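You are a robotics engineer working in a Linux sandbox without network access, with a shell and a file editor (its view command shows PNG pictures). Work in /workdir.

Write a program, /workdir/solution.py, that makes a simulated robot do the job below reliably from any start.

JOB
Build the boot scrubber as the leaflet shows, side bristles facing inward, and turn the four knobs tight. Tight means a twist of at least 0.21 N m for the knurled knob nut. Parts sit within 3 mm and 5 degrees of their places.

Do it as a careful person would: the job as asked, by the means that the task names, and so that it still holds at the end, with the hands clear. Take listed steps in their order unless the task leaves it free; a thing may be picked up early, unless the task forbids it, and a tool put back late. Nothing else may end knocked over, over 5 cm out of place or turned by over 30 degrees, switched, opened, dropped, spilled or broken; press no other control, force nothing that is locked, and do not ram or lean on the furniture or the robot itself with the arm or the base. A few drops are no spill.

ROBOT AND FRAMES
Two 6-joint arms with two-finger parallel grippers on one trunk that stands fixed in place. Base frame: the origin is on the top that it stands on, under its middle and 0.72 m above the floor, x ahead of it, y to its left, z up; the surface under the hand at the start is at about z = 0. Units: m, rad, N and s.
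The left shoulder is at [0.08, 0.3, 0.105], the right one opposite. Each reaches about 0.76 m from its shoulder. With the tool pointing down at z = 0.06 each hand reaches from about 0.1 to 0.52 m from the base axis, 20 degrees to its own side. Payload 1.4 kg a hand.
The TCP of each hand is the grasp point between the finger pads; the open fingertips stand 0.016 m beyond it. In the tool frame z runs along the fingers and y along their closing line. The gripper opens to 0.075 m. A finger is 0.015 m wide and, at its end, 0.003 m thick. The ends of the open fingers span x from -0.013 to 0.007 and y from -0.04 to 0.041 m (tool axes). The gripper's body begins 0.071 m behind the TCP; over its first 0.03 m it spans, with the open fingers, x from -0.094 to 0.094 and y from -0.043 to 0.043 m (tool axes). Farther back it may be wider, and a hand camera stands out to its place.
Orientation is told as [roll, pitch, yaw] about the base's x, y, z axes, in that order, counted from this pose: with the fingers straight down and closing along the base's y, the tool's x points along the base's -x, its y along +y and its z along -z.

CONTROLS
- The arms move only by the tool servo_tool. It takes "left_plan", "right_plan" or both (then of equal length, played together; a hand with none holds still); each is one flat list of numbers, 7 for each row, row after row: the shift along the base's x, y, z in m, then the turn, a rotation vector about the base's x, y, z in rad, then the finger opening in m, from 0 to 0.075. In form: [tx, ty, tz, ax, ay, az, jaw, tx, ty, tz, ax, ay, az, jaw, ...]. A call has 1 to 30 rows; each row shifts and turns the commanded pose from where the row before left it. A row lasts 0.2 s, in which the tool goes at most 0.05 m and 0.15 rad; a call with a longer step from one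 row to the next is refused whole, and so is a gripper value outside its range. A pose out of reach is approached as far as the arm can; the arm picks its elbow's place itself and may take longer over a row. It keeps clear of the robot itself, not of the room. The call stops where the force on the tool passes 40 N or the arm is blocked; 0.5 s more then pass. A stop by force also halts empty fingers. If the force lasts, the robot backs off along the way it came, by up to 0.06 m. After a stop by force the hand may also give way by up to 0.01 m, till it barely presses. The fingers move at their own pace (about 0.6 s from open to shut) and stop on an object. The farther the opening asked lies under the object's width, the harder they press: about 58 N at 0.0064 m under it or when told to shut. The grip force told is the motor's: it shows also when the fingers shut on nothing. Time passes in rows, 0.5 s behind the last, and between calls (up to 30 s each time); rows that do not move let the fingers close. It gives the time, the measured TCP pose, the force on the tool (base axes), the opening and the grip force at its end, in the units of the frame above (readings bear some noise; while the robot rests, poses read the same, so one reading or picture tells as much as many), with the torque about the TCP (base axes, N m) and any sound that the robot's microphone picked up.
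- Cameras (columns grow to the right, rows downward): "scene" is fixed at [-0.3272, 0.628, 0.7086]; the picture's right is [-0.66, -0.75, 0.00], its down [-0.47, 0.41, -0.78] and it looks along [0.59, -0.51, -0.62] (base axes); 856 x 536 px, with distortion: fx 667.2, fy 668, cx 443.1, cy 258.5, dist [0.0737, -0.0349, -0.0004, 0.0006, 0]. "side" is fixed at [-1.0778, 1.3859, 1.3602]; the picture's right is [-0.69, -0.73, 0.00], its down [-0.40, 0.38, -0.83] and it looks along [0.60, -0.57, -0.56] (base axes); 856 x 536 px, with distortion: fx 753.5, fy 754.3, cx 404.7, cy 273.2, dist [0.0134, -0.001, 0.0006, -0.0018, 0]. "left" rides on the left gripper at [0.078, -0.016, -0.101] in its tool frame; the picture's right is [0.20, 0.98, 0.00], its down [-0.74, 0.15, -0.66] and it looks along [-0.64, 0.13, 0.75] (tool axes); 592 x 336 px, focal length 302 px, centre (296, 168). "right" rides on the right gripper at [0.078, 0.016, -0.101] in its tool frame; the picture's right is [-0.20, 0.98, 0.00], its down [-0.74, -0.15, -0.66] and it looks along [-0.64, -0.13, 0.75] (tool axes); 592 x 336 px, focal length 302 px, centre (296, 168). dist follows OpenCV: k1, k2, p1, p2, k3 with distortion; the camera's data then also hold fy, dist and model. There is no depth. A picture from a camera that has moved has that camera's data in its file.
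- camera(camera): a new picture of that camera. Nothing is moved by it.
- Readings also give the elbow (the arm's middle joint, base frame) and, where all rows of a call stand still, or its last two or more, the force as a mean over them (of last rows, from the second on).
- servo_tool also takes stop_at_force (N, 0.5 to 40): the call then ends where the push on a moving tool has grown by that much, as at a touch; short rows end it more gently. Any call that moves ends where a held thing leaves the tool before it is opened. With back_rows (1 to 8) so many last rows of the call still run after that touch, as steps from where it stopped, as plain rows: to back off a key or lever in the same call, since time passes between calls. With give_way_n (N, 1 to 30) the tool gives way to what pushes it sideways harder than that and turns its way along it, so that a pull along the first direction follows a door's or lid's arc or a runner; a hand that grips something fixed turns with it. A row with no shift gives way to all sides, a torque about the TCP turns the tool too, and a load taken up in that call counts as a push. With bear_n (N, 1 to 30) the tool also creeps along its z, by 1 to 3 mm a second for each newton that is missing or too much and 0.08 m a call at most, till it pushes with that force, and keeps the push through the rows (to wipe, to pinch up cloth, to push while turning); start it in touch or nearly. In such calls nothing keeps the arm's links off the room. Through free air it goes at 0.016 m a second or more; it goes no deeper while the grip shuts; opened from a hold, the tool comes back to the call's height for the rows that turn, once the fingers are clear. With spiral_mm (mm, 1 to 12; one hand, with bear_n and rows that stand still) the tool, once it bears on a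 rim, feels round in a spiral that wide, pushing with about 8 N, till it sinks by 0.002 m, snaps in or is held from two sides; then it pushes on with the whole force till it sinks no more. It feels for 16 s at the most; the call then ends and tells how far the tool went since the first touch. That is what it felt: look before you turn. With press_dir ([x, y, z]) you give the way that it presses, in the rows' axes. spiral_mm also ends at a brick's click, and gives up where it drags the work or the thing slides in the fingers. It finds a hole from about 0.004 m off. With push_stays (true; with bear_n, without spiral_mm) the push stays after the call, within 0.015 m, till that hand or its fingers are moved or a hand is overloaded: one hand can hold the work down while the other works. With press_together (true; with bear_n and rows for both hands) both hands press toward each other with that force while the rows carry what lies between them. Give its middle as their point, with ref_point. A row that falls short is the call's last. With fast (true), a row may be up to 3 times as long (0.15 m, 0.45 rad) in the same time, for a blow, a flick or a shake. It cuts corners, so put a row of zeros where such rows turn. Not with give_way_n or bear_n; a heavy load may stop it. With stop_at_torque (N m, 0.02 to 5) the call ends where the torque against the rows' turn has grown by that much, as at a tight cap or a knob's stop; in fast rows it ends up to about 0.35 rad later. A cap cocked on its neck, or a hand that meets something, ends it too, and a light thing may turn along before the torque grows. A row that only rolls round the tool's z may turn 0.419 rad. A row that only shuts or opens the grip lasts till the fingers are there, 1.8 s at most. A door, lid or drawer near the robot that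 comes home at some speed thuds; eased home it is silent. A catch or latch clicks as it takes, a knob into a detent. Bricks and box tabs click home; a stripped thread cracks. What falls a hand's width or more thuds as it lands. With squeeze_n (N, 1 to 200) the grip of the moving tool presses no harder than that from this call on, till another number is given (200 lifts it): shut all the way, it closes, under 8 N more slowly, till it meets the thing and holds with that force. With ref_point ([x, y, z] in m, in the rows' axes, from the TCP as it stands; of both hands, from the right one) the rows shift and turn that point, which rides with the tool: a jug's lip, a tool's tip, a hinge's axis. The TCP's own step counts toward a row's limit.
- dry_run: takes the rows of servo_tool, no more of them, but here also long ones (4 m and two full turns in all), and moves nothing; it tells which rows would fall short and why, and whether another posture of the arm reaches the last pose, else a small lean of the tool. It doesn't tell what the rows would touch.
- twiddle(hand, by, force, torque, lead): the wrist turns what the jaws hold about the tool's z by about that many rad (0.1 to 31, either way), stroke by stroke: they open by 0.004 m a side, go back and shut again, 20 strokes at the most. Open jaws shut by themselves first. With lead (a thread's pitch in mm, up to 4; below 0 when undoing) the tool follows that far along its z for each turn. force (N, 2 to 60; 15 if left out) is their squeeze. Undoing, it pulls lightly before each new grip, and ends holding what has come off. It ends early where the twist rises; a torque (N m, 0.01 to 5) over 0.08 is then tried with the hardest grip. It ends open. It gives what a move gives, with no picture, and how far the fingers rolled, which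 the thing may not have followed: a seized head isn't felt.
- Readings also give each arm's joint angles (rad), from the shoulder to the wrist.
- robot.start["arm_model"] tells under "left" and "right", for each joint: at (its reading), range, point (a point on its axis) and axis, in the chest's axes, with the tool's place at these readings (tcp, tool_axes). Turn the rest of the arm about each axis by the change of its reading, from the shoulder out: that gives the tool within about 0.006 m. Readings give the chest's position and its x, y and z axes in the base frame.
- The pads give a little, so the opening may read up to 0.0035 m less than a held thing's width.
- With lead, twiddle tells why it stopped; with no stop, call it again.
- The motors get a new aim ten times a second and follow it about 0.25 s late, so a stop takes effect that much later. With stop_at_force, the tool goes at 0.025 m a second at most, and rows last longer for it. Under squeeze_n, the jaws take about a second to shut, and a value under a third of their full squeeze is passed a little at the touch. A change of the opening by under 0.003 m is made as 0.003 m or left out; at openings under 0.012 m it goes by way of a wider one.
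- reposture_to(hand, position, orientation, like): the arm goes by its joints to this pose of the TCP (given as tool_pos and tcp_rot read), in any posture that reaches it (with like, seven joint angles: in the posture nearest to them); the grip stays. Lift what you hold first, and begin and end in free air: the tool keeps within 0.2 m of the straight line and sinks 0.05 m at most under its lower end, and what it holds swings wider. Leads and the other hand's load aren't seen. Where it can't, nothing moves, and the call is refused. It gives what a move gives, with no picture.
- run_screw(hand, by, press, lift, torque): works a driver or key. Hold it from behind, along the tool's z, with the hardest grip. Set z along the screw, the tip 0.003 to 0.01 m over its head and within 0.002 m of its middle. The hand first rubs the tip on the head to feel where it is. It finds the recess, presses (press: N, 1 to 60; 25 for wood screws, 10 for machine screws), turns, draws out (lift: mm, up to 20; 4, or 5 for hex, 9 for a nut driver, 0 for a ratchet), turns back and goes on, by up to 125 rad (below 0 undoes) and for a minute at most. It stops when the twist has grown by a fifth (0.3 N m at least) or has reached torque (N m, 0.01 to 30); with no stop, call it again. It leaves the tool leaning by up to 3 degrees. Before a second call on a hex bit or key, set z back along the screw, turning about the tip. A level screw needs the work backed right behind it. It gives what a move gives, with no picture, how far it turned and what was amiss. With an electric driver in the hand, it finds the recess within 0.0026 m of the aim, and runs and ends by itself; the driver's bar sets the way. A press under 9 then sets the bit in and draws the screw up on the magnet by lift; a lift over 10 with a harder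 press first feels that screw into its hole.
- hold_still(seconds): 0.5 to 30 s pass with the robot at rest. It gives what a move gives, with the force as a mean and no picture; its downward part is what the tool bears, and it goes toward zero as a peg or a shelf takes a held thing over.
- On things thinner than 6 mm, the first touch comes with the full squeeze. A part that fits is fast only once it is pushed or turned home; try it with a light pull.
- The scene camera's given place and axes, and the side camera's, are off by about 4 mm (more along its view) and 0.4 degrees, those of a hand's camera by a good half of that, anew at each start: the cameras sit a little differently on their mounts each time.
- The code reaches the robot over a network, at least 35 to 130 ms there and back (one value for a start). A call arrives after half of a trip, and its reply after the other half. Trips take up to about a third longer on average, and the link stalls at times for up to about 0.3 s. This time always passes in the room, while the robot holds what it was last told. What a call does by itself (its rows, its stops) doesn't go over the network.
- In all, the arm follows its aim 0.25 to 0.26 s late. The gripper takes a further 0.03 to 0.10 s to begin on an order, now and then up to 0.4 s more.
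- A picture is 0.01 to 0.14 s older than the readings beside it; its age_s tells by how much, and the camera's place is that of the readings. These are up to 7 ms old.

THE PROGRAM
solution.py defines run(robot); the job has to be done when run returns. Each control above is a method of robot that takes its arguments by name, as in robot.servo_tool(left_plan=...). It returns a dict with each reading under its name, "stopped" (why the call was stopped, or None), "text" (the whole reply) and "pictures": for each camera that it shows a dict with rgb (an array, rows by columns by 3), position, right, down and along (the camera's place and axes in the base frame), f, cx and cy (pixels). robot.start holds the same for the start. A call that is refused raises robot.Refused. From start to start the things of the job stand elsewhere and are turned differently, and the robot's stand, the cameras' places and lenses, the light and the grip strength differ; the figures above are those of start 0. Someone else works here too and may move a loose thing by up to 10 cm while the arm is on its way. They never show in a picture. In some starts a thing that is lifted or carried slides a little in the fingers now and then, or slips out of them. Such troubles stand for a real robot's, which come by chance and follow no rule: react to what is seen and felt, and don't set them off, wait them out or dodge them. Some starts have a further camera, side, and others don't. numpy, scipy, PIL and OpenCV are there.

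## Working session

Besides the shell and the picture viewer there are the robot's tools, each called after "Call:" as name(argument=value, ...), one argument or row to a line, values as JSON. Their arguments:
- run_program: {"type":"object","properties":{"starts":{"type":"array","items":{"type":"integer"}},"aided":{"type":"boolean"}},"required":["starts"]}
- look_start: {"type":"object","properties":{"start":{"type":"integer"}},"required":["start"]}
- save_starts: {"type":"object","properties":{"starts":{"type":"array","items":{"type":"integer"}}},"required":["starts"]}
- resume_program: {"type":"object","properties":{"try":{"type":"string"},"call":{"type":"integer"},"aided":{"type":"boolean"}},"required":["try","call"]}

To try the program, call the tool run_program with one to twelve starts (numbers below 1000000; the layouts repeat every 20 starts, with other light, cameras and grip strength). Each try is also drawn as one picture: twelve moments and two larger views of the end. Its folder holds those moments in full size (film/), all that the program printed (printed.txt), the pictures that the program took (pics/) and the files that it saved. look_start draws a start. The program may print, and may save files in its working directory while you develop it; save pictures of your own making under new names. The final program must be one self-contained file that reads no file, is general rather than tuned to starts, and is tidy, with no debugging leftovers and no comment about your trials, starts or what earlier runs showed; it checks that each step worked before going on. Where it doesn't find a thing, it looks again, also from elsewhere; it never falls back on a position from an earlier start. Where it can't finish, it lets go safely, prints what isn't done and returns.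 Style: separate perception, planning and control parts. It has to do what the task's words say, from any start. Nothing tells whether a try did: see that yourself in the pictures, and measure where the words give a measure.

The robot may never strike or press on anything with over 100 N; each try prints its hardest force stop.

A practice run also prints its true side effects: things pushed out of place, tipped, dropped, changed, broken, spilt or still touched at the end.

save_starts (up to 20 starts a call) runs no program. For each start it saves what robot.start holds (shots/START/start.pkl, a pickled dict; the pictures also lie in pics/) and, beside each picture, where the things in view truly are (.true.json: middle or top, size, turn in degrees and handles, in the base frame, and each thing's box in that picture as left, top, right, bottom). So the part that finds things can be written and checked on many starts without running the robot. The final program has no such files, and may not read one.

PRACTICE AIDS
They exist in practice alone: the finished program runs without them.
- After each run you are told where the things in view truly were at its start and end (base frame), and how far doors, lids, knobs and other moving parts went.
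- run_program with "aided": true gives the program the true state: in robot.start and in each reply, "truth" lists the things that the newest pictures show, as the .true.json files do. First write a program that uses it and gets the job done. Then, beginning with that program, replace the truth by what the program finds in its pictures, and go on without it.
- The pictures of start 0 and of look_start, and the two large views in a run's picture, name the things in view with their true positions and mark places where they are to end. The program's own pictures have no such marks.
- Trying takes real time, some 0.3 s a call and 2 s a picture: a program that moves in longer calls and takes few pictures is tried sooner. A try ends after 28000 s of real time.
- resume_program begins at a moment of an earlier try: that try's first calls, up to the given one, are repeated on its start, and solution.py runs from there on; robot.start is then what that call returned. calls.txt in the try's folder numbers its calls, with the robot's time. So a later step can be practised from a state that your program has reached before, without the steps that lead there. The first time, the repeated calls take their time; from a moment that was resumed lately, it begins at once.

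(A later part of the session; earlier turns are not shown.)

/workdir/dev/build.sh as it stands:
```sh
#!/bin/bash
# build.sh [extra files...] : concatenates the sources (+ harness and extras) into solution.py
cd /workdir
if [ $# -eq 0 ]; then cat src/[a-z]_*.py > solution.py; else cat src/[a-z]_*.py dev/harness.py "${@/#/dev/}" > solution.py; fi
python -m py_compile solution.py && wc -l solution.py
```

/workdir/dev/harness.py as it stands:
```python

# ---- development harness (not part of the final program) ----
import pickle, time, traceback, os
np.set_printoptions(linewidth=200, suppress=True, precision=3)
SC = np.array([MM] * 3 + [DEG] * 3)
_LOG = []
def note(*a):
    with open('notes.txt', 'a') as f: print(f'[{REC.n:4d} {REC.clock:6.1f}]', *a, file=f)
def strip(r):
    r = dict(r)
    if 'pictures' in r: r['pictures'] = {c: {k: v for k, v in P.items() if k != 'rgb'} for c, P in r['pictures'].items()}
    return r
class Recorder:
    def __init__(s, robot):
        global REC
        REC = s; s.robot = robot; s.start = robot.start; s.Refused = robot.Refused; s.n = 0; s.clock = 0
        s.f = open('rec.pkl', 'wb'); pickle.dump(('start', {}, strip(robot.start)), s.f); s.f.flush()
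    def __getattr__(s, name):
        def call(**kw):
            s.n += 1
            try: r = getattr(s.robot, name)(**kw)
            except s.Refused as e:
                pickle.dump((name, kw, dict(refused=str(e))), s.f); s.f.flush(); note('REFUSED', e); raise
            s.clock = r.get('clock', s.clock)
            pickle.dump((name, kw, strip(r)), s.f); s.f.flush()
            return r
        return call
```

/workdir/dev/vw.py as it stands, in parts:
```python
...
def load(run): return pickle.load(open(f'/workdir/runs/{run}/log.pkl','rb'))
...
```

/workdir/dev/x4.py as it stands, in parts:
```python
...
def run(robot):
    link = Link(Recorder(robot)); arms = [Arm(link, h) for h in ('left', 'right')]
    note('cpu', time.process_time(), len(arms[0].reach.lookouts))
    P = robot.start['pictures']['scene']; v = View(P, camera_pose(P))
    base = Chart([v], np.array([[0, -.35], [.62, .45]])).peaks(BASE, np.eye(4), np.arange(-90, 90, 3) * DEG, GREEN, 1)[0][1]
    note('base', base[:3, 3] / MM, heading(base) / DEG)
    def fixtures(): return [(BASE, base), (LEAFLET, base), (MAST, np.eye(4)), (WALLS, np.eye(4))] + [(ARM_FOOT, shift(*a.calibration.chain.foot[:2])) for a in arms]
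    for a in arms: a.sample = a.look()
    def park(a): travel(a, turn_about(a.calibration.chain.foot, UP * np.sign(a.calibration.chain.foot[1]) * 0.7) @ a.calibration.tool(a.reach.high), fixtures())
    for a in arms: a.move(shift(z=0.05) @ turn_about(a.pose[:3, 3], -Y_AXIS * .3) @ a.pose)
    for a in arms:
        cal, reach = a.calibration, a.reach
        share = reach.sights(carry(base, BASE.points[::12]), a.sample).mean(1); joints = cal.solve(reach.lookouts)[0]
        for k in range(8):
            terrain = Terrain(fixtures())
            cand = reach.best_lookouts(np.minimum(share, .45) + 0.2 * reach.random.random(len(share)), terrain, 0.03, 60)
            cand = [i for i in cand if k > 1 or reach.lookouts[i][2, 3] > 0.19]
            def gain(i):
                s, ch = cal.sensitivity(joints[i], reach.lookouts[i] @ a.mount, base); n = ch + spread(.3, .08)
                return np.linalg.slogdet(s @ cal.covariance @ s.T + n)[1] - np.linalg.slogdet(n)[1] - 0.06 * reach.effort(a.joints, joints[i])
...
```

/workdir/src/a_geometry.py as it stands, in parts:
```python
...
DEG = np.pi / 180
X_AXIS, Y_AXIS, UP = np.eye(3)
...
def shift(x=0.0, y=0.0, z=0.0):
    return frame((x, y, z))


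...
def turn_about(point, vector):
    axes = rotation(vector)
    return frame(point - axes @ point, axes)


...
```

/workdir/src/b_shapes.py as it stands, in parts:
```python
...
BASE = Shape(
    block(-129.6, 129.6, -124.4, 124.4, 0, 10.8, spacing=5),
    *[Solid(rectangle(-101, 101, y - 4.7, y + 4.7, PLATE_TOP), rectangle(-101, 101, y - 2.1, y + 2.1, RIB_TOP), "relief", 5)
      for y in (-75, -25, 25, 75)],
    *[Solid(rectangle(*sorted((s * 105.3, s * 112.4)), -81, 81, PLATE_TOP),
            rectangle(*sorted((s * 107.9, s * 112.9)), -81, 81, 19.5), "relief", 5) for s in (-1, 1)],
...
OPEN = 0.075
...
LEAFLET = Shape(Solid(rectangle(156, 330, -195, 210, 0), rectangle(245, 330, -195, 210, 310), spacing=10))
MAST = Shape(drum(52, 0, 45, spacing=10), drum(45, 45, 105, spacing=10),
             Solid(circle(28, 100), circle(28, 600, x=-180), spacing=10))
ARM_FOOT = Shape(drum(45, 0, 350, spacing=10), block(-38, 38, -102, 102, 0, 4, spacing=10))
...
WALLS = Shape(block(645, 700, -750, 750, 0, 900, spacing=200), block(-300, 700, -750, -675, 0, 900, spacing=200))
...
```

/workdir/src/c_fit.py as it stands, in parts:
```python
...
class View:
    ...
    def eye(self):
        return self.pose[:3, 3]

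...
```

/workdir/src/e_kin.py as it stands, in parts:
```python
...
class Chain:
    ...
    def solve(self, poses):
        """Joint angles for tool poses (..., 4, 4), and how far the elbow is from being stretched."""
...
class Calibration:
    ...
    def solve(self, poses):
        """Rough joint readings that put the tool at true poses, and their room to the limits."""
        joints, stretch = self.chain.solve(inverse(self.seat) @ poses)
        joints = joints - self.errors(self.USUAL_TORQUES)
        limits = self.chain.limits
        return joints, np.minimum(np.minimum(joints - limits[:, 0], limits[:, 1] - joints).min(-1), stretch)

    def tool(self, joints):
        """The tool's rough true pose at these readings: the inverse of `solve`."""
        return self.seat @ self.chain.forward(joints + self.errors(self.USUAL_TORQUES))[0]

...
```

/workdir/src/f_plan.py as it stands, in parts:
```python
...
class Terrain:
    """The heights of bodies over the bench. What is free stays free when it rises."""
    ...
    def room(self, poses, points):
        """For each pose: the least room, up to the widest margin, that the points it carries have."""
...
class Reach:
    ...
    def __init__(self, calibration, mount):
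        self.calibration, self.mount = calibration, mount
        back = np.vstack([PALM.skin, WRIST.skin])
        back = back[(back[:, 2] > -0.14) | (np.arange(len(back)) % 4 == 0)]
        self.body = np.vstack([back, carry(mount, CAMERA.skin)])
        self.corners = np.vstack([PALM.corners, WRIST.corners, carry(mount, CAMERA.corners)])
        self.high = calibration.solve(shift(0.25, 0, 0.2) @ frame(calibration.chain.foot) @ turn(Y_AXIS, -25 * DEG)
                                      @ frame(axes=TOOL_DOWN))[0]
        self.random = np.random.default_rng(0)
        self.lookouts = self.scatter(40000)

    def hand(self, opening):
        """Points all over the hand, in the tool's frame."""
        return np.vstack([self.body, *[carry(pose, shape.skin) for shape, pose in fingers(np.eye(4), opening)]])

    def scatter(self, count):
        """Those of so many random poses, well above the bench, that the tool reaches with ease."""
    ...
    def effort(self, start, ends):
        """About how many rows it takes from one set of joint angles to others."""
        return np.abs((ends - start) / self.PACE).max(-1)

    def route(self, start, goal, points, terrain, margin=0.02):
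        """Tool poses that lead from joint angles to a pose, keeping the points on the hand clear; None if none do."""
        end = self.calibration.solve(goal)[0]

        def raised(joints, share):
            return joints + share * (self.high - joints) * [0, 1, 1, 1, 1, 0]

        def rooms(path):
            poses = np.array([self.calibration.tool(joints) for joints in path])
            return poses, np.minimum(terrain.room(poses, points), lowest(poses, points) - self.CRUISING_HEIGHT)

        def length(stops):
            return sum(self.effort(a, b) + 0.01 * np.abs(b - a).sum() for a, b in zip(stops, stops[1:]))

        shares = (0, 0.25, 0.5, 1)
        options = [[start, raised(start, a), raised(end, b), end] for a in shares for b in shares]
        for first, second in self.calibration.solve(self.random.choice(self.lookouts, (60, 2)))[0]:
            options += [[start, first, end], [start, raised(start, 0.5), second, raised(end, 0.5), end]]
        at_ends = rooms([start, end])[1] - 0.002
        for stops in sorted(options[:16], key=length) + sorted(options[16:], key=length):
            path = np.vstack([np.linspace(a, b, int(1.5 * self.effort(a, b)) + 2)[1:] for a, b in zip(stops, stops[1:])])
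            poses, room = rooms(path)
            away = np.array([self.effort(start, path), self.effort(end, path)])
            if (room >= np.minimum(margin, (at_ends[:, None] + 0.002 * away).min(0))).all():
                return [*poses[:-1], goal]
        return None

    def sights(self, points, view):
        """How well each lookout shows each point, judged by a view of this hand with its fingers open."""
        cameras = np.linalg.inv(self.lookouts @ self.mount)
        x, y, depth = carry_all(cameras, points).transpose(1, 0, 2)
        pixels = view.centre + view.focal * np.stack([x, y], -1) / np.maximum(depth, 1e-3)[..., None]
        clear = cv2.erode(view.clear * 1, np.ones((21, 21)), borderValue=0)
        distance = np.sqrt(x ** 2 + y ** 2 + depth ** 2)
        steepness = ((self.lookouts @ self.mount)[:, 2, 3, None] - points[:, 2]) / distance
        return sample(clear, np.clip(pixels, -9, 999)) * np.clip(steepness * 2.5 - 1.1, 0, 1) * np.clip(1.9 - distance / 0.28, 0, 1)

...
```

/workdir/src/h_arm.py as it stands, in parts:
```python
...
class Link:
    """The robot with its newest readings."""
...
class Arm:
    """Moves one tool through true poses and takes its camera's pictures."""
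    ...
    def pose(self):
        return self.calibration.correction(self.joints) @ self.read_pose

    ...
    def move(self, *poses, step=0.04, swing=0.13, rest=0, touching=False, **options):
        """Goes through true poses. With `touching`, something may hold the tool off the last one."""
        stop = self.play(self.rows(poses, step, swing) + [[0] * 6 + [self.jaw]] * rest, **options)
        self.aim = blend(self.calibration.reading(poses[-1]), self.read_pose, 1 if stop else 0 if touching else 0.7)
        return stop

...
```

View /workdir/v/a.png

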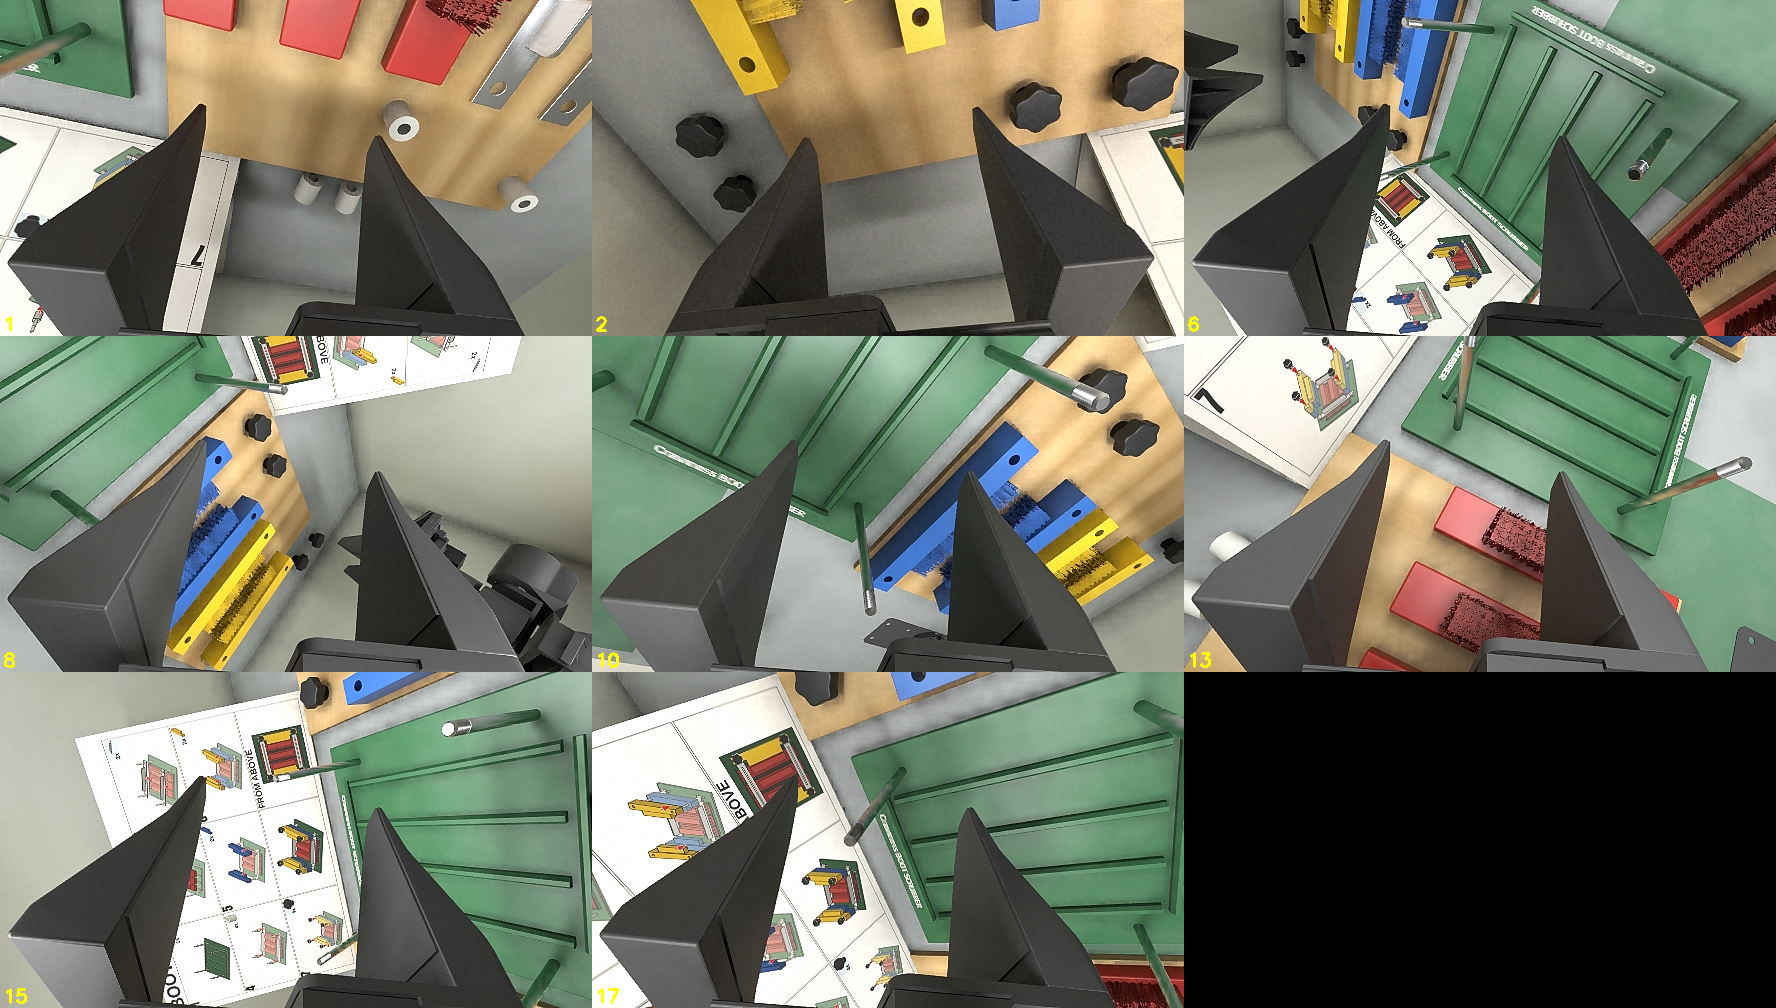

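```bash
cd /workdir/dev; cat > t8.py <<'E'
from core import *
class R: pass
def arms_for(s):
    r=R(); r.start=pickle.load(open(f'/workdir/shots/{s}/start.pkl','rb')); link=Link(r); return [Arm(link,h) for h in ('left','right')]
if __name__=='__main__':
    arms=arms_for(0); base=shift(.325,.058)
    fx=[(BASE, base), (LEAFLET, base), (MAST, np.eye(4)), (WALLS, np.eye(4))] + [(ARM_FOOT, shift(*a.calibration.chain.foot[:2])) for a in arms]
    t=time.process_time(); T=Terrain(fx); print(time.process_time()-t)
    for a in arms:
        re=a.reach; H=re.hand(OPEN); print(len(H),re.high/DEG,a.calibration.tool(re.high)[:3,3])
        print([round(T.room(a.calibration.tool(re.high+[b*DEG,0,0,0,0,r*DEG])[None],H)[0]*1000) for b in range(-90,91,15) for r in (-100,0,100)])
        L=re.lookouts[T.room(re.lookouts,H)>=.03]; print(len(L))
        for m in (.02,.028):
            t=time.process_time(); n=0; ex=[]
            for k in range(60):
                p,q=L[np.random.randint(len(L),size=2)]; qa=a.calibration.solve(p)[0]; r=re.route(qa,q,H,T,m); n+=r is None
                if r: ex.append(len(r)/(1.5*re.effort(qa,a.calibration.solve(q)[0])+3))
            print(m,n,time.process_time()-t,np.percentile(ex,[50,90,100]))
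E
python t8.py
```

```text
0.05342343199999999
3134 [  0.007 -10.088  80.502  83.616  90.003   0.006] [0.31  0.3   0.264]
[30, 30, 30, 30, 30, 30, 30, 30, 30, 30, 30, 30, 30, 30, 30, 30, 30, 30, 30, 30, 30, 30, 30, 30, 30, 30, 30, 30, 30, 30, 30, 30, 30, 30, 30, 30, 30, 30, -5]
2576
0.02 0 2.261696814 [0.975 1.047 1.316]
0.028 0 2.9048299469999996 [0.989 1.104 1.287]
3134 [ -0.001 -10.085  80.532  83.598  90.     -0.   ] [ 0.31  -0.3    0.264]
[30, 30, 30, 30, 30, 30, 30, 30, 30, 30, 30, 30, 30, 30, 30, 30, 30, 30, 30, 30, 30, 30, 30, 30, 30, 30, 30, 30, 30, 30, 30, 30, 30, 30, 30, 30, 30, 30, -6]
2382
0.02 0 1.4271466700000008 [0.982 1.024 1.262]
0.028 1 4.0544418140000005 [0.98  1.093 1.619]
```

```bash
cd /workdir; python - <<'E'
p='/workdir/src/f_plan.py'; s=open(p).read()
a=s.index('        at_ends = rooms'); b=s.index('    def sights')
s=s[:a]+'''        at_ends = rooms([start, end])[1] - 0.003
        best, least_want = None, margin - 0.006
        for stops in sorted(options[:16], key=length) + sorted(options[16:], key=length):
            path = np.vstack([np.linspace(a, b, int(1.5 * self.effort(a, b)) + 2)[1:] for a, b in zip(stops, stops[1:])])
            poses, room = rooms(path)
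            away = np.array([self.effort(start, path), self.effort(end, path)])
            needed = np.minimum(margin, (at_ends[:, None] + 0.002 * away).min(0))
            want = (needed - room).max()
            if want < least_want and (room >= np.minimum(needed, 0.004)).all():
                best, least_want = [*poses[:-1], goal], want
            if least_want <= 0:
                break
        return best

'''+s[b:]
s=s.replace("self.lookouts = self.scatter(40000)","self.lookouts = self.scatter(50000)")
open(p,'w').write(s)
p='/workdir/dev/x4.py'; s=open(p).read()
s=s.replace('''    for a in arms: a.move(shift(z=0.05) @ turn_about(a.pose[:3, 3], -Y_AXIS * .3) @ a.pose)
''','''    for a in arms: a.move(shift(z=0.05) @ turn_about(a.pose[:3, 3], -Y_AXIS * .3) @ a.pose)
    park(arms[1])
''')
open(p,'w').write(s)
E
bash dev/build.sh x4.py
```

```text
978 solution.py
```

Call:
run_program(
  starts=[0,1,4,5,7,8,9,12,15,16,17,19],
)

```text
start 0: the program ran to its end; ended at 139 s after 72 calls; force stops 0; side effects: none; picture: runs/011_start0/film.png
truly, at the start (base frame, m): scrubber base middle [0.325, 0.058, 0.064], turned -90.0 degrees; red sole brush middle [0.28, 0.233, 0.029], turned -90.0 degrees; red sole brush middle [0.28, 0.301, 0.029], turned -90.0 degrees; red sole brush middle [0.28, 0.369, 0.029], turned -90.0 degrees; scraper bar middle [0.28, 0.434, 0.023], turned 0.0 degrees; scraper bar middle [0.28, 0.49, 0.023], turned 0.0 degrees; spacer sleeve middle [0.509, 0.372, 0.009], turned 93.0 degrees; spacer sleeve middle [0.507, 0.333, 0.009], turned -98.0 degrees; spacer sleeve middle [0.416, 0.376, 0.021], turned 26.0 degrees; spacer sleeve middle [0.457, 0.503, 0.021], turned -119.0 degrees; blue side brush middle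 [0.28, -0.124, 0.025], turned -90.0 degrees; blue side brush middle [0.28, -0.204, 0.025], turned 90.0 degrees; yellow side brush middle [0.28, -0.284, 0.025], turned -90.0 degrees; yellow side brush middle [0.28, -0.364, 0.025], turned 90.0 degrees; knurled knob nut middle [0.445, -0.132, 0.022], turned -90.0 degrees; knurled knob nut middle [0.445, -0.202, 0.022], turned -90.0 degrees
truly, at the end (base frame, m): scrubber base middle [0.325, 0.058, 0.064], turned -90.0 degrees; red sole brush middle [0.28, 0.233, 0.029], turned -90.0 degrees; red sole brush middle [0.28, 0.301, 0.029], turned -90.0 degrees; red sole brush middle [0.28, 0.369, 0.029], turned -90.0 degrees; scraper bar middle [0.28, 0.434, 0.023], turned 0.0 degrees; scraper bar middle [0.28, 0.49, 0.023], turned 0.0 degrees; spacer sleeve middle [0.509, 0.372, 0.009], turned 93.0 degrees; spacer sleeve middle [0.507, 0.333, 0.009], turned -98.0 degrees; spacer sleeve middle [0.416, 0.376, 0.021], turned 26.0 degrees; spacer sleeve middle [0.457, 0.503, 0.021], turned -119.0 degrees; blue side brush middle [0.28, -0.124, 0.025], turned -90.0 degrees; blue side brush middle [0.28, -0.204, 0.025], turned 90.0 degrees; yellow side brush middle [0.28, -0.284, 0.025], turned -90.0 degrees; yellow side brush middle [0.28, -0.364, 0.025], turned 90.0 degrees; knurled knob nut middle [0.445, -0.132, 0.022], turned -90.0 degrees; knurled knob nut middle [0.445, -0.202, 0.022], turned -90.0 degrees

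start 1: the program ran to its end; ended at 147 s after 75 calls; force stops 0; side effects: none; picture: runs/011_start1/film.png
truly, at the start (base frame, m): scrubber base middle [0.325, 0.058, 0.064], turned -90.0 degrees; red sole brush middle [0.28, 0.233, 0.029], turned -90.0 degrees; red sole brush middle [0.28, 0.301, 0.029], turned -90.0 degrees; red sole brush middle [0.28, 0.369, 0.029], turned -90.0 degrees; scraper bar middle [0.28, 0.434, 0.023], turned 0.0 degrees; scraper bar middle [0.28, 0.49, 0.023], turned 0.0 degrees; spacer sleeve middle [0.426, 0.47, 0.021], turned 81.0 degrees; spacer sleeve middle [0.475, 0.304, 0.021], turned 105.0 degrees; spacer sleeve middle [0.417, 0.325, 0.021], turned 88.0 degrees; spacer sleeve middle [0.462, 0.46, 0.021], turned 11.0 degrees; blue side brush middle [0.28, -0.124, 0.025], turned -90.0 degrees; blue side brush middle [0.28, -0.204, 0.025], turned 90.0 degrees; yellow side brush middle [0.28, -0.284, 0.025], turned -90.0 degrees; yellow side brush middle [0.317, -0.447, 0.021], turned -124.0 degrees; knurled knob nut middle [0.435, -0.15, 0.022], turned 15.0 degrees; knurled knob nut middle [0.445, -0.202, 0.022], turned -90.0 degrees
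truly, at the end (base frame, m): scrubber base middle [0.325, 0.058, 0.064], turned -90.0 degrees; red sole brush middle [0.28, 0.233, 0.029], turned -90.0 degrees; red sole brush middle [0.28, 0.301, 0.029], turned -90.0 degrees; red sole brush middle [0.28, 0.369, 0.029], turned -90.0 degrees; scraper bar middle [0.28, 0.434, 0.023], turned 0.0 degrees; scraper bar middle [0.28, 0.49, 0.023], turned 0.0 degrees; spacer sleeve middle [0.426, 0.47, 0.021], turned 81.0 degrees; spacer sleeve middle [0.475, 0.304, 0.021], turned 105.0 degrees; spacer sleeve middle [0.417, 0.325, 0.021], turned 88.0 degrees; spacer sleeve middle [0.462, 0.46, 0.021], turned 11.0 degrees; blue side brush middle [0.28, -0.124, 0.025], turned -90.0 degrees; blue side brush middle [0.28, -0.204, 0.025], turned 90.0 degrees; yellow side brush middle [0.28, -0.284, 0.025], turned -90.0 degrees; yellow side brush middle [0.317, -0.447, 0.021], turned -124.0 degrees; knurled knob nut middle [0.435, -0.15, 0.022], turned 15.0 degrees; knurled knob nut middle [0.445, -0.202, 0.022], turned -90.0 degrees

start 4: the program ran to its end; ended at 127 s after 71 calls; force stops 0; side effects: none; picture: runs/011_start4/film.png
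truly, at the start (base frame, m): scrubber base middle [0.325, 0.058, 0.064], turned -90.0 degrees; red sole brush middle [0.28, 0.233, 0.029], turned -90.0 degrees; red sole brush middle [0.28, 0.301, 0.029], turned -90.0 degrees; red sole brush middle [0.28, 0.369, 0.029], turned -90.0 degrees; scraper bar middle [0.28, 0.434, 0.023], turned 0.0 degrees; scraper bar middle [0.189, 0.526, 0.022], turned 162.0 degrees; spacer sleeve middle [0.487, 0.302, 0.021], turned 155.0 degrees; spacer sleeve middle [0.338, 0.512, 0.021], turned 159.0 degrees; spacer sleeve middle [0.437, 0.471, 0.021], turned 135.0 degrees; spacer sleeve middle [0.511, 0.477, 0.009], turned -88.0 degrees; blue side brush middle [0.28, -0.124, 0.025], turned -90.0 degrees; blue side brush middle [0.28, -0.204, 0.025], turned 90.0 degrees; yellow side brush middle [0.28, -0.284, 0.025], turned -90.0 degrees; yellow side brush middle [0.212, -0.472, 0.016], turned -85.0 degrees; knurled knob nut middle [0.43, -0.152, 0.022], turned 166.0 degrees; knurled knob nut middle [0.445, -0.202, 0.022], turned -90.0 degrees
truly, at the end (base frame, m): scrubber base middle [0.325, 0.058, 0.064], turned -90.0 degrees; red sole brush middle [0.28, 0.233, 0.029], turned -90.0 degrees; red sole brush middle [0.28, 0.301, 0.029], turned -90.0 degrees; red sole brush middle [0.28, 0.369, 0.029], turned -90.0 degrees; scraper bar middle [0.28, 0.434, 0.023], turned 0.0 degrees; scraper bar middle [0.189, 0.526, 0.022], turned 162.0 degrees; spacer sleeve middle [0.487, 0.302, 0.021], turned 155.0 degrees; spacer sleeve middle [0.338, 0.512, 0.021], turned 159.0 degrees; spacer sleeve middle [0.437, 0.471, 0.021], turned 135.0 degrees; spacer sleeve middle [0.511, 0.477, 0.009], turned -88.0 degrees; blue side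 brush middle [0.28, -0.124, 0.025], turned -90.0 degrees; blue side brush middle [0.28, -0.204, 0.025], turned 90.0 degrees; yellow side brush middle [0.28, -0.284, 0.025], turned -90.0 degrees; yellow side brush middle [0.212, -0.472, 0.016], turned -85.0 degrees; knurled knob nut middle [0.43, -0.152, 0.022], turned 166.0 degrees; knurled knob nut middle [0.445, -0.202, 0.022], turned -90.0 degrees

start 5: the program ran to its end; ended at 141 s after 72 calls; force stops 0; side effects: none; picture: runs/011_start5/film.png
truly, at the start (base frame, m): scrubber base middle [0.325, 0.058, 0.064], turned -90.0 degrees; red sole brush middle [0.28, 0.233, 0.029], turned -90.0 degrees; red sole brush middle [0.28, 0.301, 0.029], turned -90.0 degrees; red sole brush middle [0.28, 0.369, 0.029], turned -90.0 degrees; scraper bar middle [0.28, 0.434, 0.023], turned 0.0 degrees; scraper bar middle [0.28, 0.49, 0.023], turned 0.0 degrees; spacer sleeve middle [0.419, 0.266, 0.021], turned 1.0 degrees; spacer sleeve middle [0.445, 0.303, 0.021], turned -90.0 degrees; spacer sleeve middle [0.47, 0.484, 0.021], turned -43.0 degrees; spacer sleeve middle [0.45, 0.405, 0.021], turned 129.0 degrees; blue side brush middle [0.28, -0.124, 0.025], turned -90.0 degrees; blue side brush middle [0.258, -0.199, 0.025], turned -95.0 degrees; yellow side brush middle [0.28, -0.284, 0.025], turned -90.0 degrees; yellow side brush middle [0.37, -0.432, 0.023], turned -3.0 degrees; knurled knob nut middle [0.445, -0.132, 0.022], turned -90.0 degrees; knurled knob nut middle [0.44, -0.191, 0.022], turned 176.0 degrees
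truly, at the end (base frame, m): scrubber base middle [0.325, 0.058, 0.064], turned -90.0 degrees; red sole brush middle [0.28, 0.233, 0.029], turned -90.0 degrees; red sole brush middle [0.28, 0.301, 0.029], turned -90.0 degrees; red sole brush middle [0.28, 0.369, 0.029], turned -90.0 degrees; scraper bar middle [0.28, 0.434, 0.023], turned 0.0 degrees; scraper bar middle [0.28, 0.49, 0.023], turned 0.0 degrees; spacer sleeve middle [0.419, 0.266, 0.021], turned 1.0 degrees; spacer sleeve middle [0.445, 0.303, 0.021], turned -90.0 degrees; spacer sleeve middle [0.47, 0.484, 0.021], turned -43.0 degrees; spacer sleeve middle [0.45, 0.405, 0.021], turned 129.0 degrees; blue side brush middle [0.28, -0.124, 0.025], turned -90.0 degrees; blue side brush middle [0.258, -0.199, 0.025], turned -95.0 degrees; yellow side brush middle [0.28, -0.284, 0.025], turned -90.0 degrees; yellow side brush middle [0.37, -0.432, 0.023], turned -3.0 degrees; knurled knob nut middle [0.445, -0.132, 0.022], turned -90.0 degrees; knurled knob nut middle [0.44, -0.191, 0.022], turned 176.0 degrees

start 7: the program ran to its end; ended at 139 s after 71 calls; force stops 0; side effects: none; picture: runs/011_start7/film.png
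truly, at the start (base frame, m): scrubber base middle [0.325, 0.058, 0.064], turned -90.0 degrees; red sole brush middle [0.263, 0.229, 0.029], turned -90.0 degrees; red sole brush middle [0.263, 0.297, 0.029], turned -90.0 degrees; red sole brush middle [0.263, 0.365, 0.029], turned -90.0 degrees; scraper bar middle [0.263, 0.43, 0.023], turned 0.0 degrees; scraper bar middle [0.263, 0.486, 0.023], turned 0.0 degrees; spacer sleeve middle [0.456, 0.301, 0.021], turned 104.0 degrees; spacer sleeve middle [0.456, 0.383, 0.021], turned 69.0 degrees; spacer sleeve middle [0.426, 0.535, 0.009], turned -2.0 degrees; spacer sleeve middle [0.393, 0.362, 0.021], turned -79.0 degrees; blue side brush middle [0.263, -0.128, 0.025], turned -90.0 degrees; blue side brush middle [0.263, -0.208, 0.025], turned 90.0 degrees; yellow side brush middle [0.262, -0.288, 0.025], turned -90.0 degrees; yellow side brush middle [0.262, -0.368, 0.025], turned 90.0 degrees; knurled knob nut middle [0.428, -0.136, 0.022], turned -90.0 degrees; knurled knob nut middle [0.428, -0.206, 0.022], turned -90.0 degrees
truly, at the end (base frame, m): scrubber base middle [0.325, 0.058, 0.064], turned -90.0 degrees; red sole brush middle [0.263, 0.229, 0.029], turned -90.0 degrees; red sole brush middle [0.263, 0.297, 0.029], turned -90.0 degrees; red sole brush middle [0.263, 0.365, 0.029], turned -90.0 degrees; scraper bar middle [0.263, 0.43, 0.023], turned 0.0 degrees; scraper bar middle [0.263, 0.486, 0.023], turned 0.0 degrees; spacer sleeve middle [0.456, 0.301, 0.021], turned 104.0 degrees; spacer sleeve middle [0.456, 0.383, 0.021], turned 69.0 degrees; spacer sleeve middle [0.426, 0.535, 0.009], turned -2.0 degrees; spacer sleeve middle [0.393, 0.362, 0.021], turned -79.0 degrees; blue side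 brush middle [0.263, -0.128, 0.025], turned -90.0 degrees; blue side brush middle [0.263, -0.208, 0.025], turned 90.0 degrees; yellow side brush middle [0.262, -0.288, 0.025], turned -90.0 degrees; yellow side brush middle [0.262, -0.368, 0.025], turned 90.0 degrees; knurled knob nut middle [0.428, -0.136, 0.022], turned -90.0 degrees; knurled knob nut middle [0.428, -0.206, 0.022], turned -90.0 degrees

start 8: the program ran to its end; ended at 137 s after 73 calls; force stops 1, the hardest at 40 N; side effects: none; picture: runs/011_start8/film.png
truly, at the start (base frame, m): scrubber base middle [0.325, 0.058, 0.064], turned -90.0 degrees; red sole brush middle [0.28, 0.233, 0.029], turned -90.0 degrees; red sole brush middle [0.28, 0.301, 0.029], turned -90.0 degrees; red sole brush middle [0.28, 0.369, 0.029], turned -90.0 degrees; scraper bar middle [0.28, 0.434, 0.023], turned 0.0 degrees; scraper bar middle [0.181, 0.505, 0.023], turned 167.0 degrees; spacer sleeve middle [0.479, 0.445, 0.021], turned 49.0 degrees; spacer sleeve middle [0.489, 0.395, 0.021], turned 77.0 degrees; spacer sleeve middle [0.483, 0.316, 0.021], turned 1.0 degrees; spacer sleeve middle [0.517, 0.513, 0.009], turned 103.0 degrees; blue side brush middle [0.28, -0.124, 0.025], turned -90.0 degrees; blue side brush middle [0.28, -0.204, 0.025], turned 90.0 degrees; yellow side brush middle [0.28, -0.284, 0.025], turned -90.0 degrees; yellow side brush middle [0.261, -0.433, 0.023], turned -29.0 degrees; knurled knob nut middle [0.445, -0.132, 0.022], turned -90.0 degrees; knurled knob nut middle [0.445, -0.202, 0.022], turned -90.0 degrees
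truly, at the end (base frame, m): scrubber base middle [0.325, 0.058, 0.064], turned -90.0 degrees; red sole brush middle [0.28, 0.233, 0.029], turned -90.0 degrees; red sole brush middle [0.28, 0.301, 0.029], turned -90.0 degrees; red sole brush middle [0.28, 0.369, 0.029], turned -90.0 degrees; scraper bar middle [0.28, 0.434, 0.023], turned 0.0 degrees; scraper bar middle [0.181, 0.505, 0.023], turned 167.0 degrees; spacer sleeve middle [0.479, 0.445, 0.021], turned 49.0 degrees; spacer sleeve middle [0.489, 0.395, 0.021], turned 77.0 degrees; spacer sleeve middle [0.483, 0.316, 0.021], turned 1.0 degrees; spacer sleeve middle [0.517, 0.513, 0.009], turned 103.0 degrees; blue side brush middle [0.28, -0.124, 0.025], turned -90.0 degrees; blue side brush middle [0.28, -0.204, 0.025], turned 90.0 degrees; yellow side brush middle [0.28, -0.284, 0.025], turned -90.0 degrees; yellow side brush middle [0.261, -0.433, 0.023], turned -29.0 degrees; knurled knob nut middle [0.445, -0.132, 0.022], turned -90.0 degrees; knurled knob nut middle [0.445, -0.202, 0.022], turned -90.0 degrees

start 9: the program ran to its end; ended at 131 s after 72 calls; force stops 0; side effects: none; picture: runs/011_start9/film.png
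truly, at the start (base frame, m): scrubber base middle [0.325, 0.058, 0.064], turned -90.0 degrees; red sole brush middle [0.28, 0.233, 0.029], turned -90.0 degrees; red sole brush middle [0.28, 0.301, 0.029], turned -90.0 degrees; red sole brush middle [0.235, 0.367, 0.029], turned 85.0 degrees; scraper bar middle [0.28, 0.434, 0.023], turned 0.0 degrees; scraper bar middle [0.261, 0.524, 0.022], turned -27.0 degrees; spacer sleeve middle [0.484, 0.41, 0.021], turned 11.0 degrees; spacer sleeve middle [0.43, 0.253, 0.021], turned -134.0 degrees; spacer sleeve middle [0.487, 0.467, 0.021], turned -59.0 degrees; spacer sleeve middle [0.38, 0.371, 0.021], turned -128.0 degrees; blue side brush middle [0.28, -0.124, 0.025], turned -90.0 degrees; blue side brush middle [0.28, -0.204, 0.025], turned 90.0 degrees; yellow side brush middle [0.28, -0.284, 0.025], turned -90.0 degrees; yellow side brush middle [0.289, -0.443, 0.022], turned -155.0 degrees; knurled knob nut middle [0.445, -0.132, 0.022], turned -90.0 degrees; knurled knob nut middle [0.445, -0.202, 0.022], turned -90.0 degrees
truly, at the end (base frame, m): scrubber base middle [0.325, 0.058, 0.064], turned -90.0 degrees; red sole brush middle [0.28, 0.233, 0.029], turned -90.0 degrees; red sole brush middle [0.28, 0.301, 0.029], turned -90.0 degrees; red sole brush middle [0.235, 0.367, 0.029], turned 85.0 degrees; scraper bar middle [0.28, 0.434, 0.023], turned 0.0 degrees; scraper bar middle [0.261, 0.524, 0.022], turned -27.0 degrees; spacer sleeve middle [0.484, 0.41, 0.021], turned 11.0 degrees; spacer sleeve middle [0.43, 0.253, 0.021], turned -134.0 degrees; spacer sleeve middle [0.487, 0.467, 0.021], turned -59.0 degrees; spacer sleeve middle [0.38, 0.371, 0.021], turned -128.0 degrees; blue side brush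 middle [0.28, -0.124, 0.025], turned -90.0 degrees; blue side brush middle [0.28, -0.204, 0.025], turned 90.0 degrees; yellow side brush middle [0.28, -0.284, 0.025], turned -90.0 degrees; yellow side brush middle [0.289, -0.443, 0.022], turned -155.0 degrees; knurled knob nut middle [0.445, -0.132, 0.022], turned -90.0 degrees; knurled knob nut middle [0.445, -0.202, 0.022], turned -90.0 degrees

start 12: the program ran to its end; ended at 143 s after 73 calls; force stops 0; side effects: none; picture: runs/011_start12/film.png
truly, at the start (base frame, m): scrubber base middle [0.325, 0.058, 0.064], turned -90.0 degrees; red sole brush middle [0.279, 0.232, 0.029], turned -90.0 degrees; red sole brush middle [0.279, 0.3, 0.029], turned -90.0 degrees; red sole brush middle [0.28, 0.368, 0.029], turned -90.0 degrees; scraper bar middle [0.28, 0.433, 0.023], turned 0.0 degrees; scraper bar middle [0.246, 0.525, 0.021], turned 176.0 degrees; spacer sleeve middle [0.483, 0.416, 0.021], turned 66.0 degrees; spacer sleeve middle [0.483, 0.312, 0.021], turned 60.0 degrees; spacer sleeve middle [0.459, 0.244, 0.021], turned -130.0 degrees; spacer sleeve middle [0.433, 0.468, 0.021], turned 41.0 degrees; blue side brush middle [0.277, -0.125, 0.025], turned -90.0 degrees; blue side brush middle [0.276, -0.205, 0.025], turned 90.0 degrees; yellow side brush middle [0.276, -0.285, 0.025], turned -90.0 degrees; yellow side brush middle [0.235, -0.421, 0.023], turned -55.0 degrees; knurled knob nut middle [0.45, -0.158, 0.022], turned -90.0 degrees; knurled knob nut middle [0.441, -0.204, 0.022], turned -90.0 degrees
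truly, at the end (base frame, m): scrubber base middle [0.325, 0.058, 0.064], turned -90.0 degrees; red sole brush middle [0.279, 0.232, 0.029], turned -90.0 degrees; red sole brush middle [0.279, 0.3, 0.029], turned -90.0 degrees; red sole brush middle [0.28, 0.368, 0.029], turned -90.0 degrees; scraper bar middle [0.28, 0.433, 0.023], turned 0.0 degrees; scraper bar middle [0.246, 0.525, 0.021], turned 176.0 degrees; spacer sleeve middle [0.483, 0.416, 0.021], turned 66.0 degrees; spacer sleeve middle [0.483, 0.312, 0.021], turned 60.0 degrees; spacer sleeve middle [0.459, 0.244, 0.021], turned -130.0 degrees; spacer sleeve middle [0.433, 0.468, 0.021], turned 41.0 degrees; blue side brush middle [0.277, -0.125, 0.025], turned -90.0 degrees; blue side brush middle [0.276, -0.205, 0.025], turned 90.0 degrees; yellow side brush middle [0.276, -0.285, 0.025], turned -90.0 degrees; yellow side brush middle [0.235, -0.421, 0.023], turned -55.0 degrees; knurled knob nut middle [0.45, -0.158, 0.022], turned -90.0 degrees; knurled knob nut middle [0.441, -0.204, 0.022], turned -90.0 degrees

start 15: the program ran to its end; ended at 137 s after 71 calls; force stops 0; side effects: none; picture: runs/011_start15/film.png
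truly, at the start (base frame, m): scrubber base middle [0.325, 0.058, 0.064], turned -90.0 degrees; red sole brush middle [0.268, 0.228, 0.029], turned -89.0 degrees; red sole brush middle [0.268, 0.296, 0.029], turned -89.0 degrees; red sole brush middle [0.267, 0.364, 0.029], turned -89.0 degrees; scraper bar middle [0.266, 0.429, 0.023], turned 1.0 degrees; scraper bar middle [0.217, 0.548, 0.007], turned 2.0 degrees; spacer sleeve middle [0.425, 0.26, 0.021], turned 160.0 degrees; spacer sleeve middle [0.505, 0.462, 0.009], turned -90.0 degrees; spacer sleeve middle [0.413, 0.333, 0.021], turned -94.0 degrees; spacer sleeve middle [0.435, 0.51, 0.021], turned -169.0 degrees; blue side brush middle [0.272, -0.129, 0.025], turned -89.0 degrees; blue side brush middle [0.273, -0.209, 0.025], turned 91.0 degrees; yellow side brush middle [0.274, -0.289, 0.025], turned -89.0 degrees; yellow side brush middle [0.216, -0.454, 0.019], turned -77.0 degrees; knurled knob nut middle [0.434, -0.109, 0.022], turned 10.0 degrees; knurled knob nut middle [0.438, -0.205, 0.022], turned -89.0 degrees
truly, at the end (base frame, m): scrubber base middle [0.325, 0.058, 0.064], turned -90.0 degrees; red sole brush middle [0.268, 0.228, 0.029], turned -89.0 degrees; red sole brush middle [0.268, 0.296, 0.029], turned -89.0 degrees; red sole brush middle [0.267, 0.364, 0.029], turned -89.0 degrees; scraper bar middle [0.266, 0.429, 0.023], turned 1.0 degrees; scraper bar middle [0.217, 0.548, 0.007], turned 2.0 degrees; spacer sleeve middle [0.425, 0.26, 0.021], turned 160.0 degrees; spacer sleeve middle [0.505, 0.462, 0.009], turned -90.0 degrees; spacer sleeve middle [0.413, 0.333, 0.021], turned -94.0 degrees; spacer sleeve middle [0.435, 0.51, 0.021], turned -169.0 degrees; blue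 side brush middle [0.272, -0.129, 0.025], turned -89.0 degrees; blue side brush middle [0.273, -0.209, 0.025], turned 91.0 degrees; yellow side brush middle [0.274, -0.289, 0.025], turned -89.0 degrees; yellow side brush middle [0.216, -0.454, 0.019], turned -77.0 degrees; knurled knob nut middle [0.434, -0.109, 0.022], turned 10.0 degrees; knurled knob nut middle [0.438, -0.205, 0.022], turned -89.0 degrees

start 16: the program ran to its end; ended at 140 s after 73 calls; force stops 0; side effects: none; picture: runs/011_start16/film.png
truly, at the start (base frame, m): scrubber base middle [0.375, 0.058, 0.064], turned -90.0 degrees; red sole brush middle [0.33, 0.233, 0.029], turned -90.0 degrees; red sole brush middle [0.33, 0.301, 0.029], turned -90.0 degrees; red sole brush middle [0.33, 0.369, 0.029], turned -90.0 degrees; scraper bar middle [0.33, 0.434, 0.023], turned 0.0 degrees; scraper bar middle [0.33, 0.49, 0.023], turned 0.0 degrees; spacer sleeve middle [0.495, 0.243, 0.021], turned -90.0 degrees; spacer sleeve middle [0.526, 0.465, 0.021], turned -115.0 degrees; spacer sleeve middle [0.469, 0.323, 0.021], turned 144.0 degrees; spacer sleeve middle [0.533, 0.315, 0.021], turned -2.0 degrees; blue side brush middle [0.33, -0.124, 0.025], turned -90.0 degrees; blue side brush middle [0.33, -0.204, 0.025], turned 90.0 degrees; yellow side brush middle [0.33, -0.284, 0.025], turned -90.0 degrees; yellow side brush middle [0.33, -0.364, 0.025], turned 90.0 degrees; knurled knob nut middle [0.487, -0.106, 0.022], turned -54.0 degrees; knurled knob nut middle [0.494, -0.18, 0.022], turned -75.0 degrees
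truly, at the end (base frame, m): scrubber base middle [0.375, 0.058, 0.064], turned -90.0 degrees; red sole brush middle [0.33, 0.233, 0.029], turned -90.0 degrees; red sole brush middle [0.33, 0.301, 0.029], turned -90.0 degrees; red sole brush middle [0.33, 0.369, 0.029], turned -90.0 degrees; scraper bar middle [0.33, 0.434, 0.023], turned 0.0 degrees; scraper bar middle [0.33, 0.49, 0.023], turned 0.0 degrees; spacer sleeve middle [0.495, 0.243, 0.021], turned -90.0 degrees; spacer sleeve middle [0.526, 0.465, 0.021], turned -115.0 degrees; spacer sleeve middle [0.469, 0.323, 0.021], turned 144.0 degrees; spacer sleeve middle [0.533, 0.315, 0.021], turned -2.0 degrees; blue side brush middle [0.33, -0.124, 0.025], turned -90.0 degrees; blue side brush middle [0.33, -0.204, 0.025], turned 90.0 degrees; yellow side brush middle [0.33, -0.284, 0.025], turned -90.0 degrees; yellow side brush middle [0.33, -0.364, 0.025], turned 90.0 degrees; knurled knob nut middle [0.487, -0.106, 0.022], turned -54.0 degrees; knurled knob nut middle [0.494, -0.18, 0.022], turned -75.0 degrees

start 17: the program ran to its end; ended at 137 s after 72 calls; force stops 0; side effects: none; picture: runs/011_start17/film.png
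truly, at the start (base frame, m): scrubber base middle [0.325, 0.058, 0.064], turned -90.0 degrees; red sole brush middle [0.28, 0.233, 0.029], turned -90.0 degrees; red sole brush middle [0.28, 0.301, 0.029], turned -90.0 degrees; red sole brush middle [0.374, 0.37, 0.029], turned 90.0 degrees; scraper bar middle [0.203, 0.416, 0.023], turned -180.0 degrees; scraper bar middle [0.271, 0.517, 0.023], turned -146.0 degrees; spacer sleeve middle [0.504, 0.321, 0.009], turned 88.0 degrees; spacer sleeve middle [0.471, 0.471, 0.021], turned -73.0 degrees; spacer sleeve middle [0.422, 0.477, 0.021], turned -23.0 degrees; spacer sleeve middle [0.441, 0.241, 0.021], turned -54.0 degrees; blue side brush middle [0.28, -0.124, 0.025], turned -90.0 degrees; blue side brush middle [0.28, -0.204, 0.025], turned 90.0 degrees; yellow side brush middle [0.28, -0.284, 0.025], turned -90.0 degrees; yellow side brush middle [0.366, -0.438, 0.019], turned -103.0 degrees; knurled knob nut middle [0.438, -0.139, 0.022], turned -105.0 degrees; knurled knob nut middle [0.445, -0.202, 0.022], turned -90.0 degrees
truly, at the end (base frame, m): scrubber base middle [0.325, 0.058, 0.064], turned -90.0 degrees; red sole brush middle [0.28, 0.233, 0.029], turned -90.0 degrees; red sole brush middle [0.28, 0.301, 0.029], turned -90.0 degrees; red sole brush middle [0.374, 0.37, 0.029], turned 90.0 degrees; scraper bar middle [0.203, 0.416, 0.023], turned -180.0 degrees; scraper bar middle [0.271, 0.517, 0.023], turned -146.0 degrees; spacer sleeve middle [0.504, 0.321, 0.009], turned 88.0 degrees; spacer sleeve middle [0.471, 0.471, 0.021], turned -73.0 degrees; spacer sleeve middle [0.422, 0.477, 0.021], turned -23.0 degrees; spacer sleeve middle [0.441, 0.241, 0.021], turned -54.0 degrees;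 blue side brush middle [0.28, -0.124, 0.025], turned -90.0 degrees; blue side brush middle [0.28, -0.204, 0.025], turned 90.0 degrees; yellow side brush middle [0.28, -0.284, 0.025], turned -90.0 degrees; yellow side brush middle [0.366, -0.438, 0.019], turned -103.0 degrees; knurled knob nut middle [0.438, -0.139, 0.022], turned -105.0 degrees; knurled knob nut middle [0.445, -0.202, 0.022], turned -90.0 degrees

start 19: the program ran to its end; ended at 143 s after 72 calls; force stops 0; side effects: none; picture: runs/011_start19/film.png
truly, at the start (base frame, m): scrubber base middle [0.325, 0.058, 0.064], turned -90.0 degrees; red sole brush middle [0.28, 0.233, 0.029], turned -90.0 degrees; red sole brush middle [0.28, 0.301, 0.029], turned -90.0 degrees; red sole brush middle [0.28, 0.369, 0.029], turned -90.0 degrees; scraper bar middle [0.28, 0.434, 0.023], turned 0.0 degrees; scraper bar middle [0.321, 0.502, 0.023], turned 16.0 degrees; spacer sleeve middle [0.464, 0.316, 0.021], turned 86.0 degrees; spacer sleeve middle [0.473, 0.413, 0.021], turned 106.0 degrees; spacer sleeve middle [0.425, 0.271, 0.021], turned -135.0 degrees; spacer sleeve middle [0.468, 0.515, 0.021], turned 71.0 degrees; blue side brush middle [0.28, -0.124, 0.025], turned -90.0 degrees; blue side brush middle [0.28, -0.204, 0.025], turned 90.0 degrees; yellow side brush middle [0.28, -0.284, 0.025], turned -90.0 degrees; yellow side brush middle [0.44, -0.435, 0.016], turned 85.0 degrees; knurled knob nut middle [0.445, -0.132, 0.022], turned -90.0 degrees; knurled knob nut middle [0.445, -0.202, 0.022], turned -90.0 degrees
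truly, at the end (base frame, m): scrubber base middle [0.325, 0.058, 0.064], turned -90.0 degrees; red sole brush middle [0.28, 0.233, 0.029], turned -90.0 degrees; red sole brush middle [0.28, 0.301, 0.029], turned -90.0 degrees; red sole brush middle [0.28, 0.369, 0.029], turned -90.0 degrees; scraper bar middle [0.28, 0.434, 0.023], turned 0.0 degrees; scraper bar middle [0.321, 0.502, 0.023], turned 16.0 degrees; spacer sleeve middle [0.464, 0.316, 0.021], turned 86.0 degrees; spacer sleeve middle [0.473, 0.413, 0.021], turned 106.0 degrees; spacer sleeve middle [0.425, 0.271, 0.021], turned -135.0 degrees; spacer sleeve middle [0.468, 0.515, 0.021], turned 71.0 degrees; blue side brush middle [0.28, -0.124, 0.025], turned -90.0 degrees; blue side brush middle [0.28, -0.204, 0.025], turned 90.0 degrees; yellow side brush middle [0.28, -0.284, 0.025], turned -90.0 degrees; yellow side brush middle [0.44, -0.435, 0.016], turned 85.0 degrees; knurled knob nut middle [0.445, -0.132, 0.022], turned -90.0 degrees; knurled knob nut middle [0.445, -0.202, 0.022], turned -90.0 degrees
```

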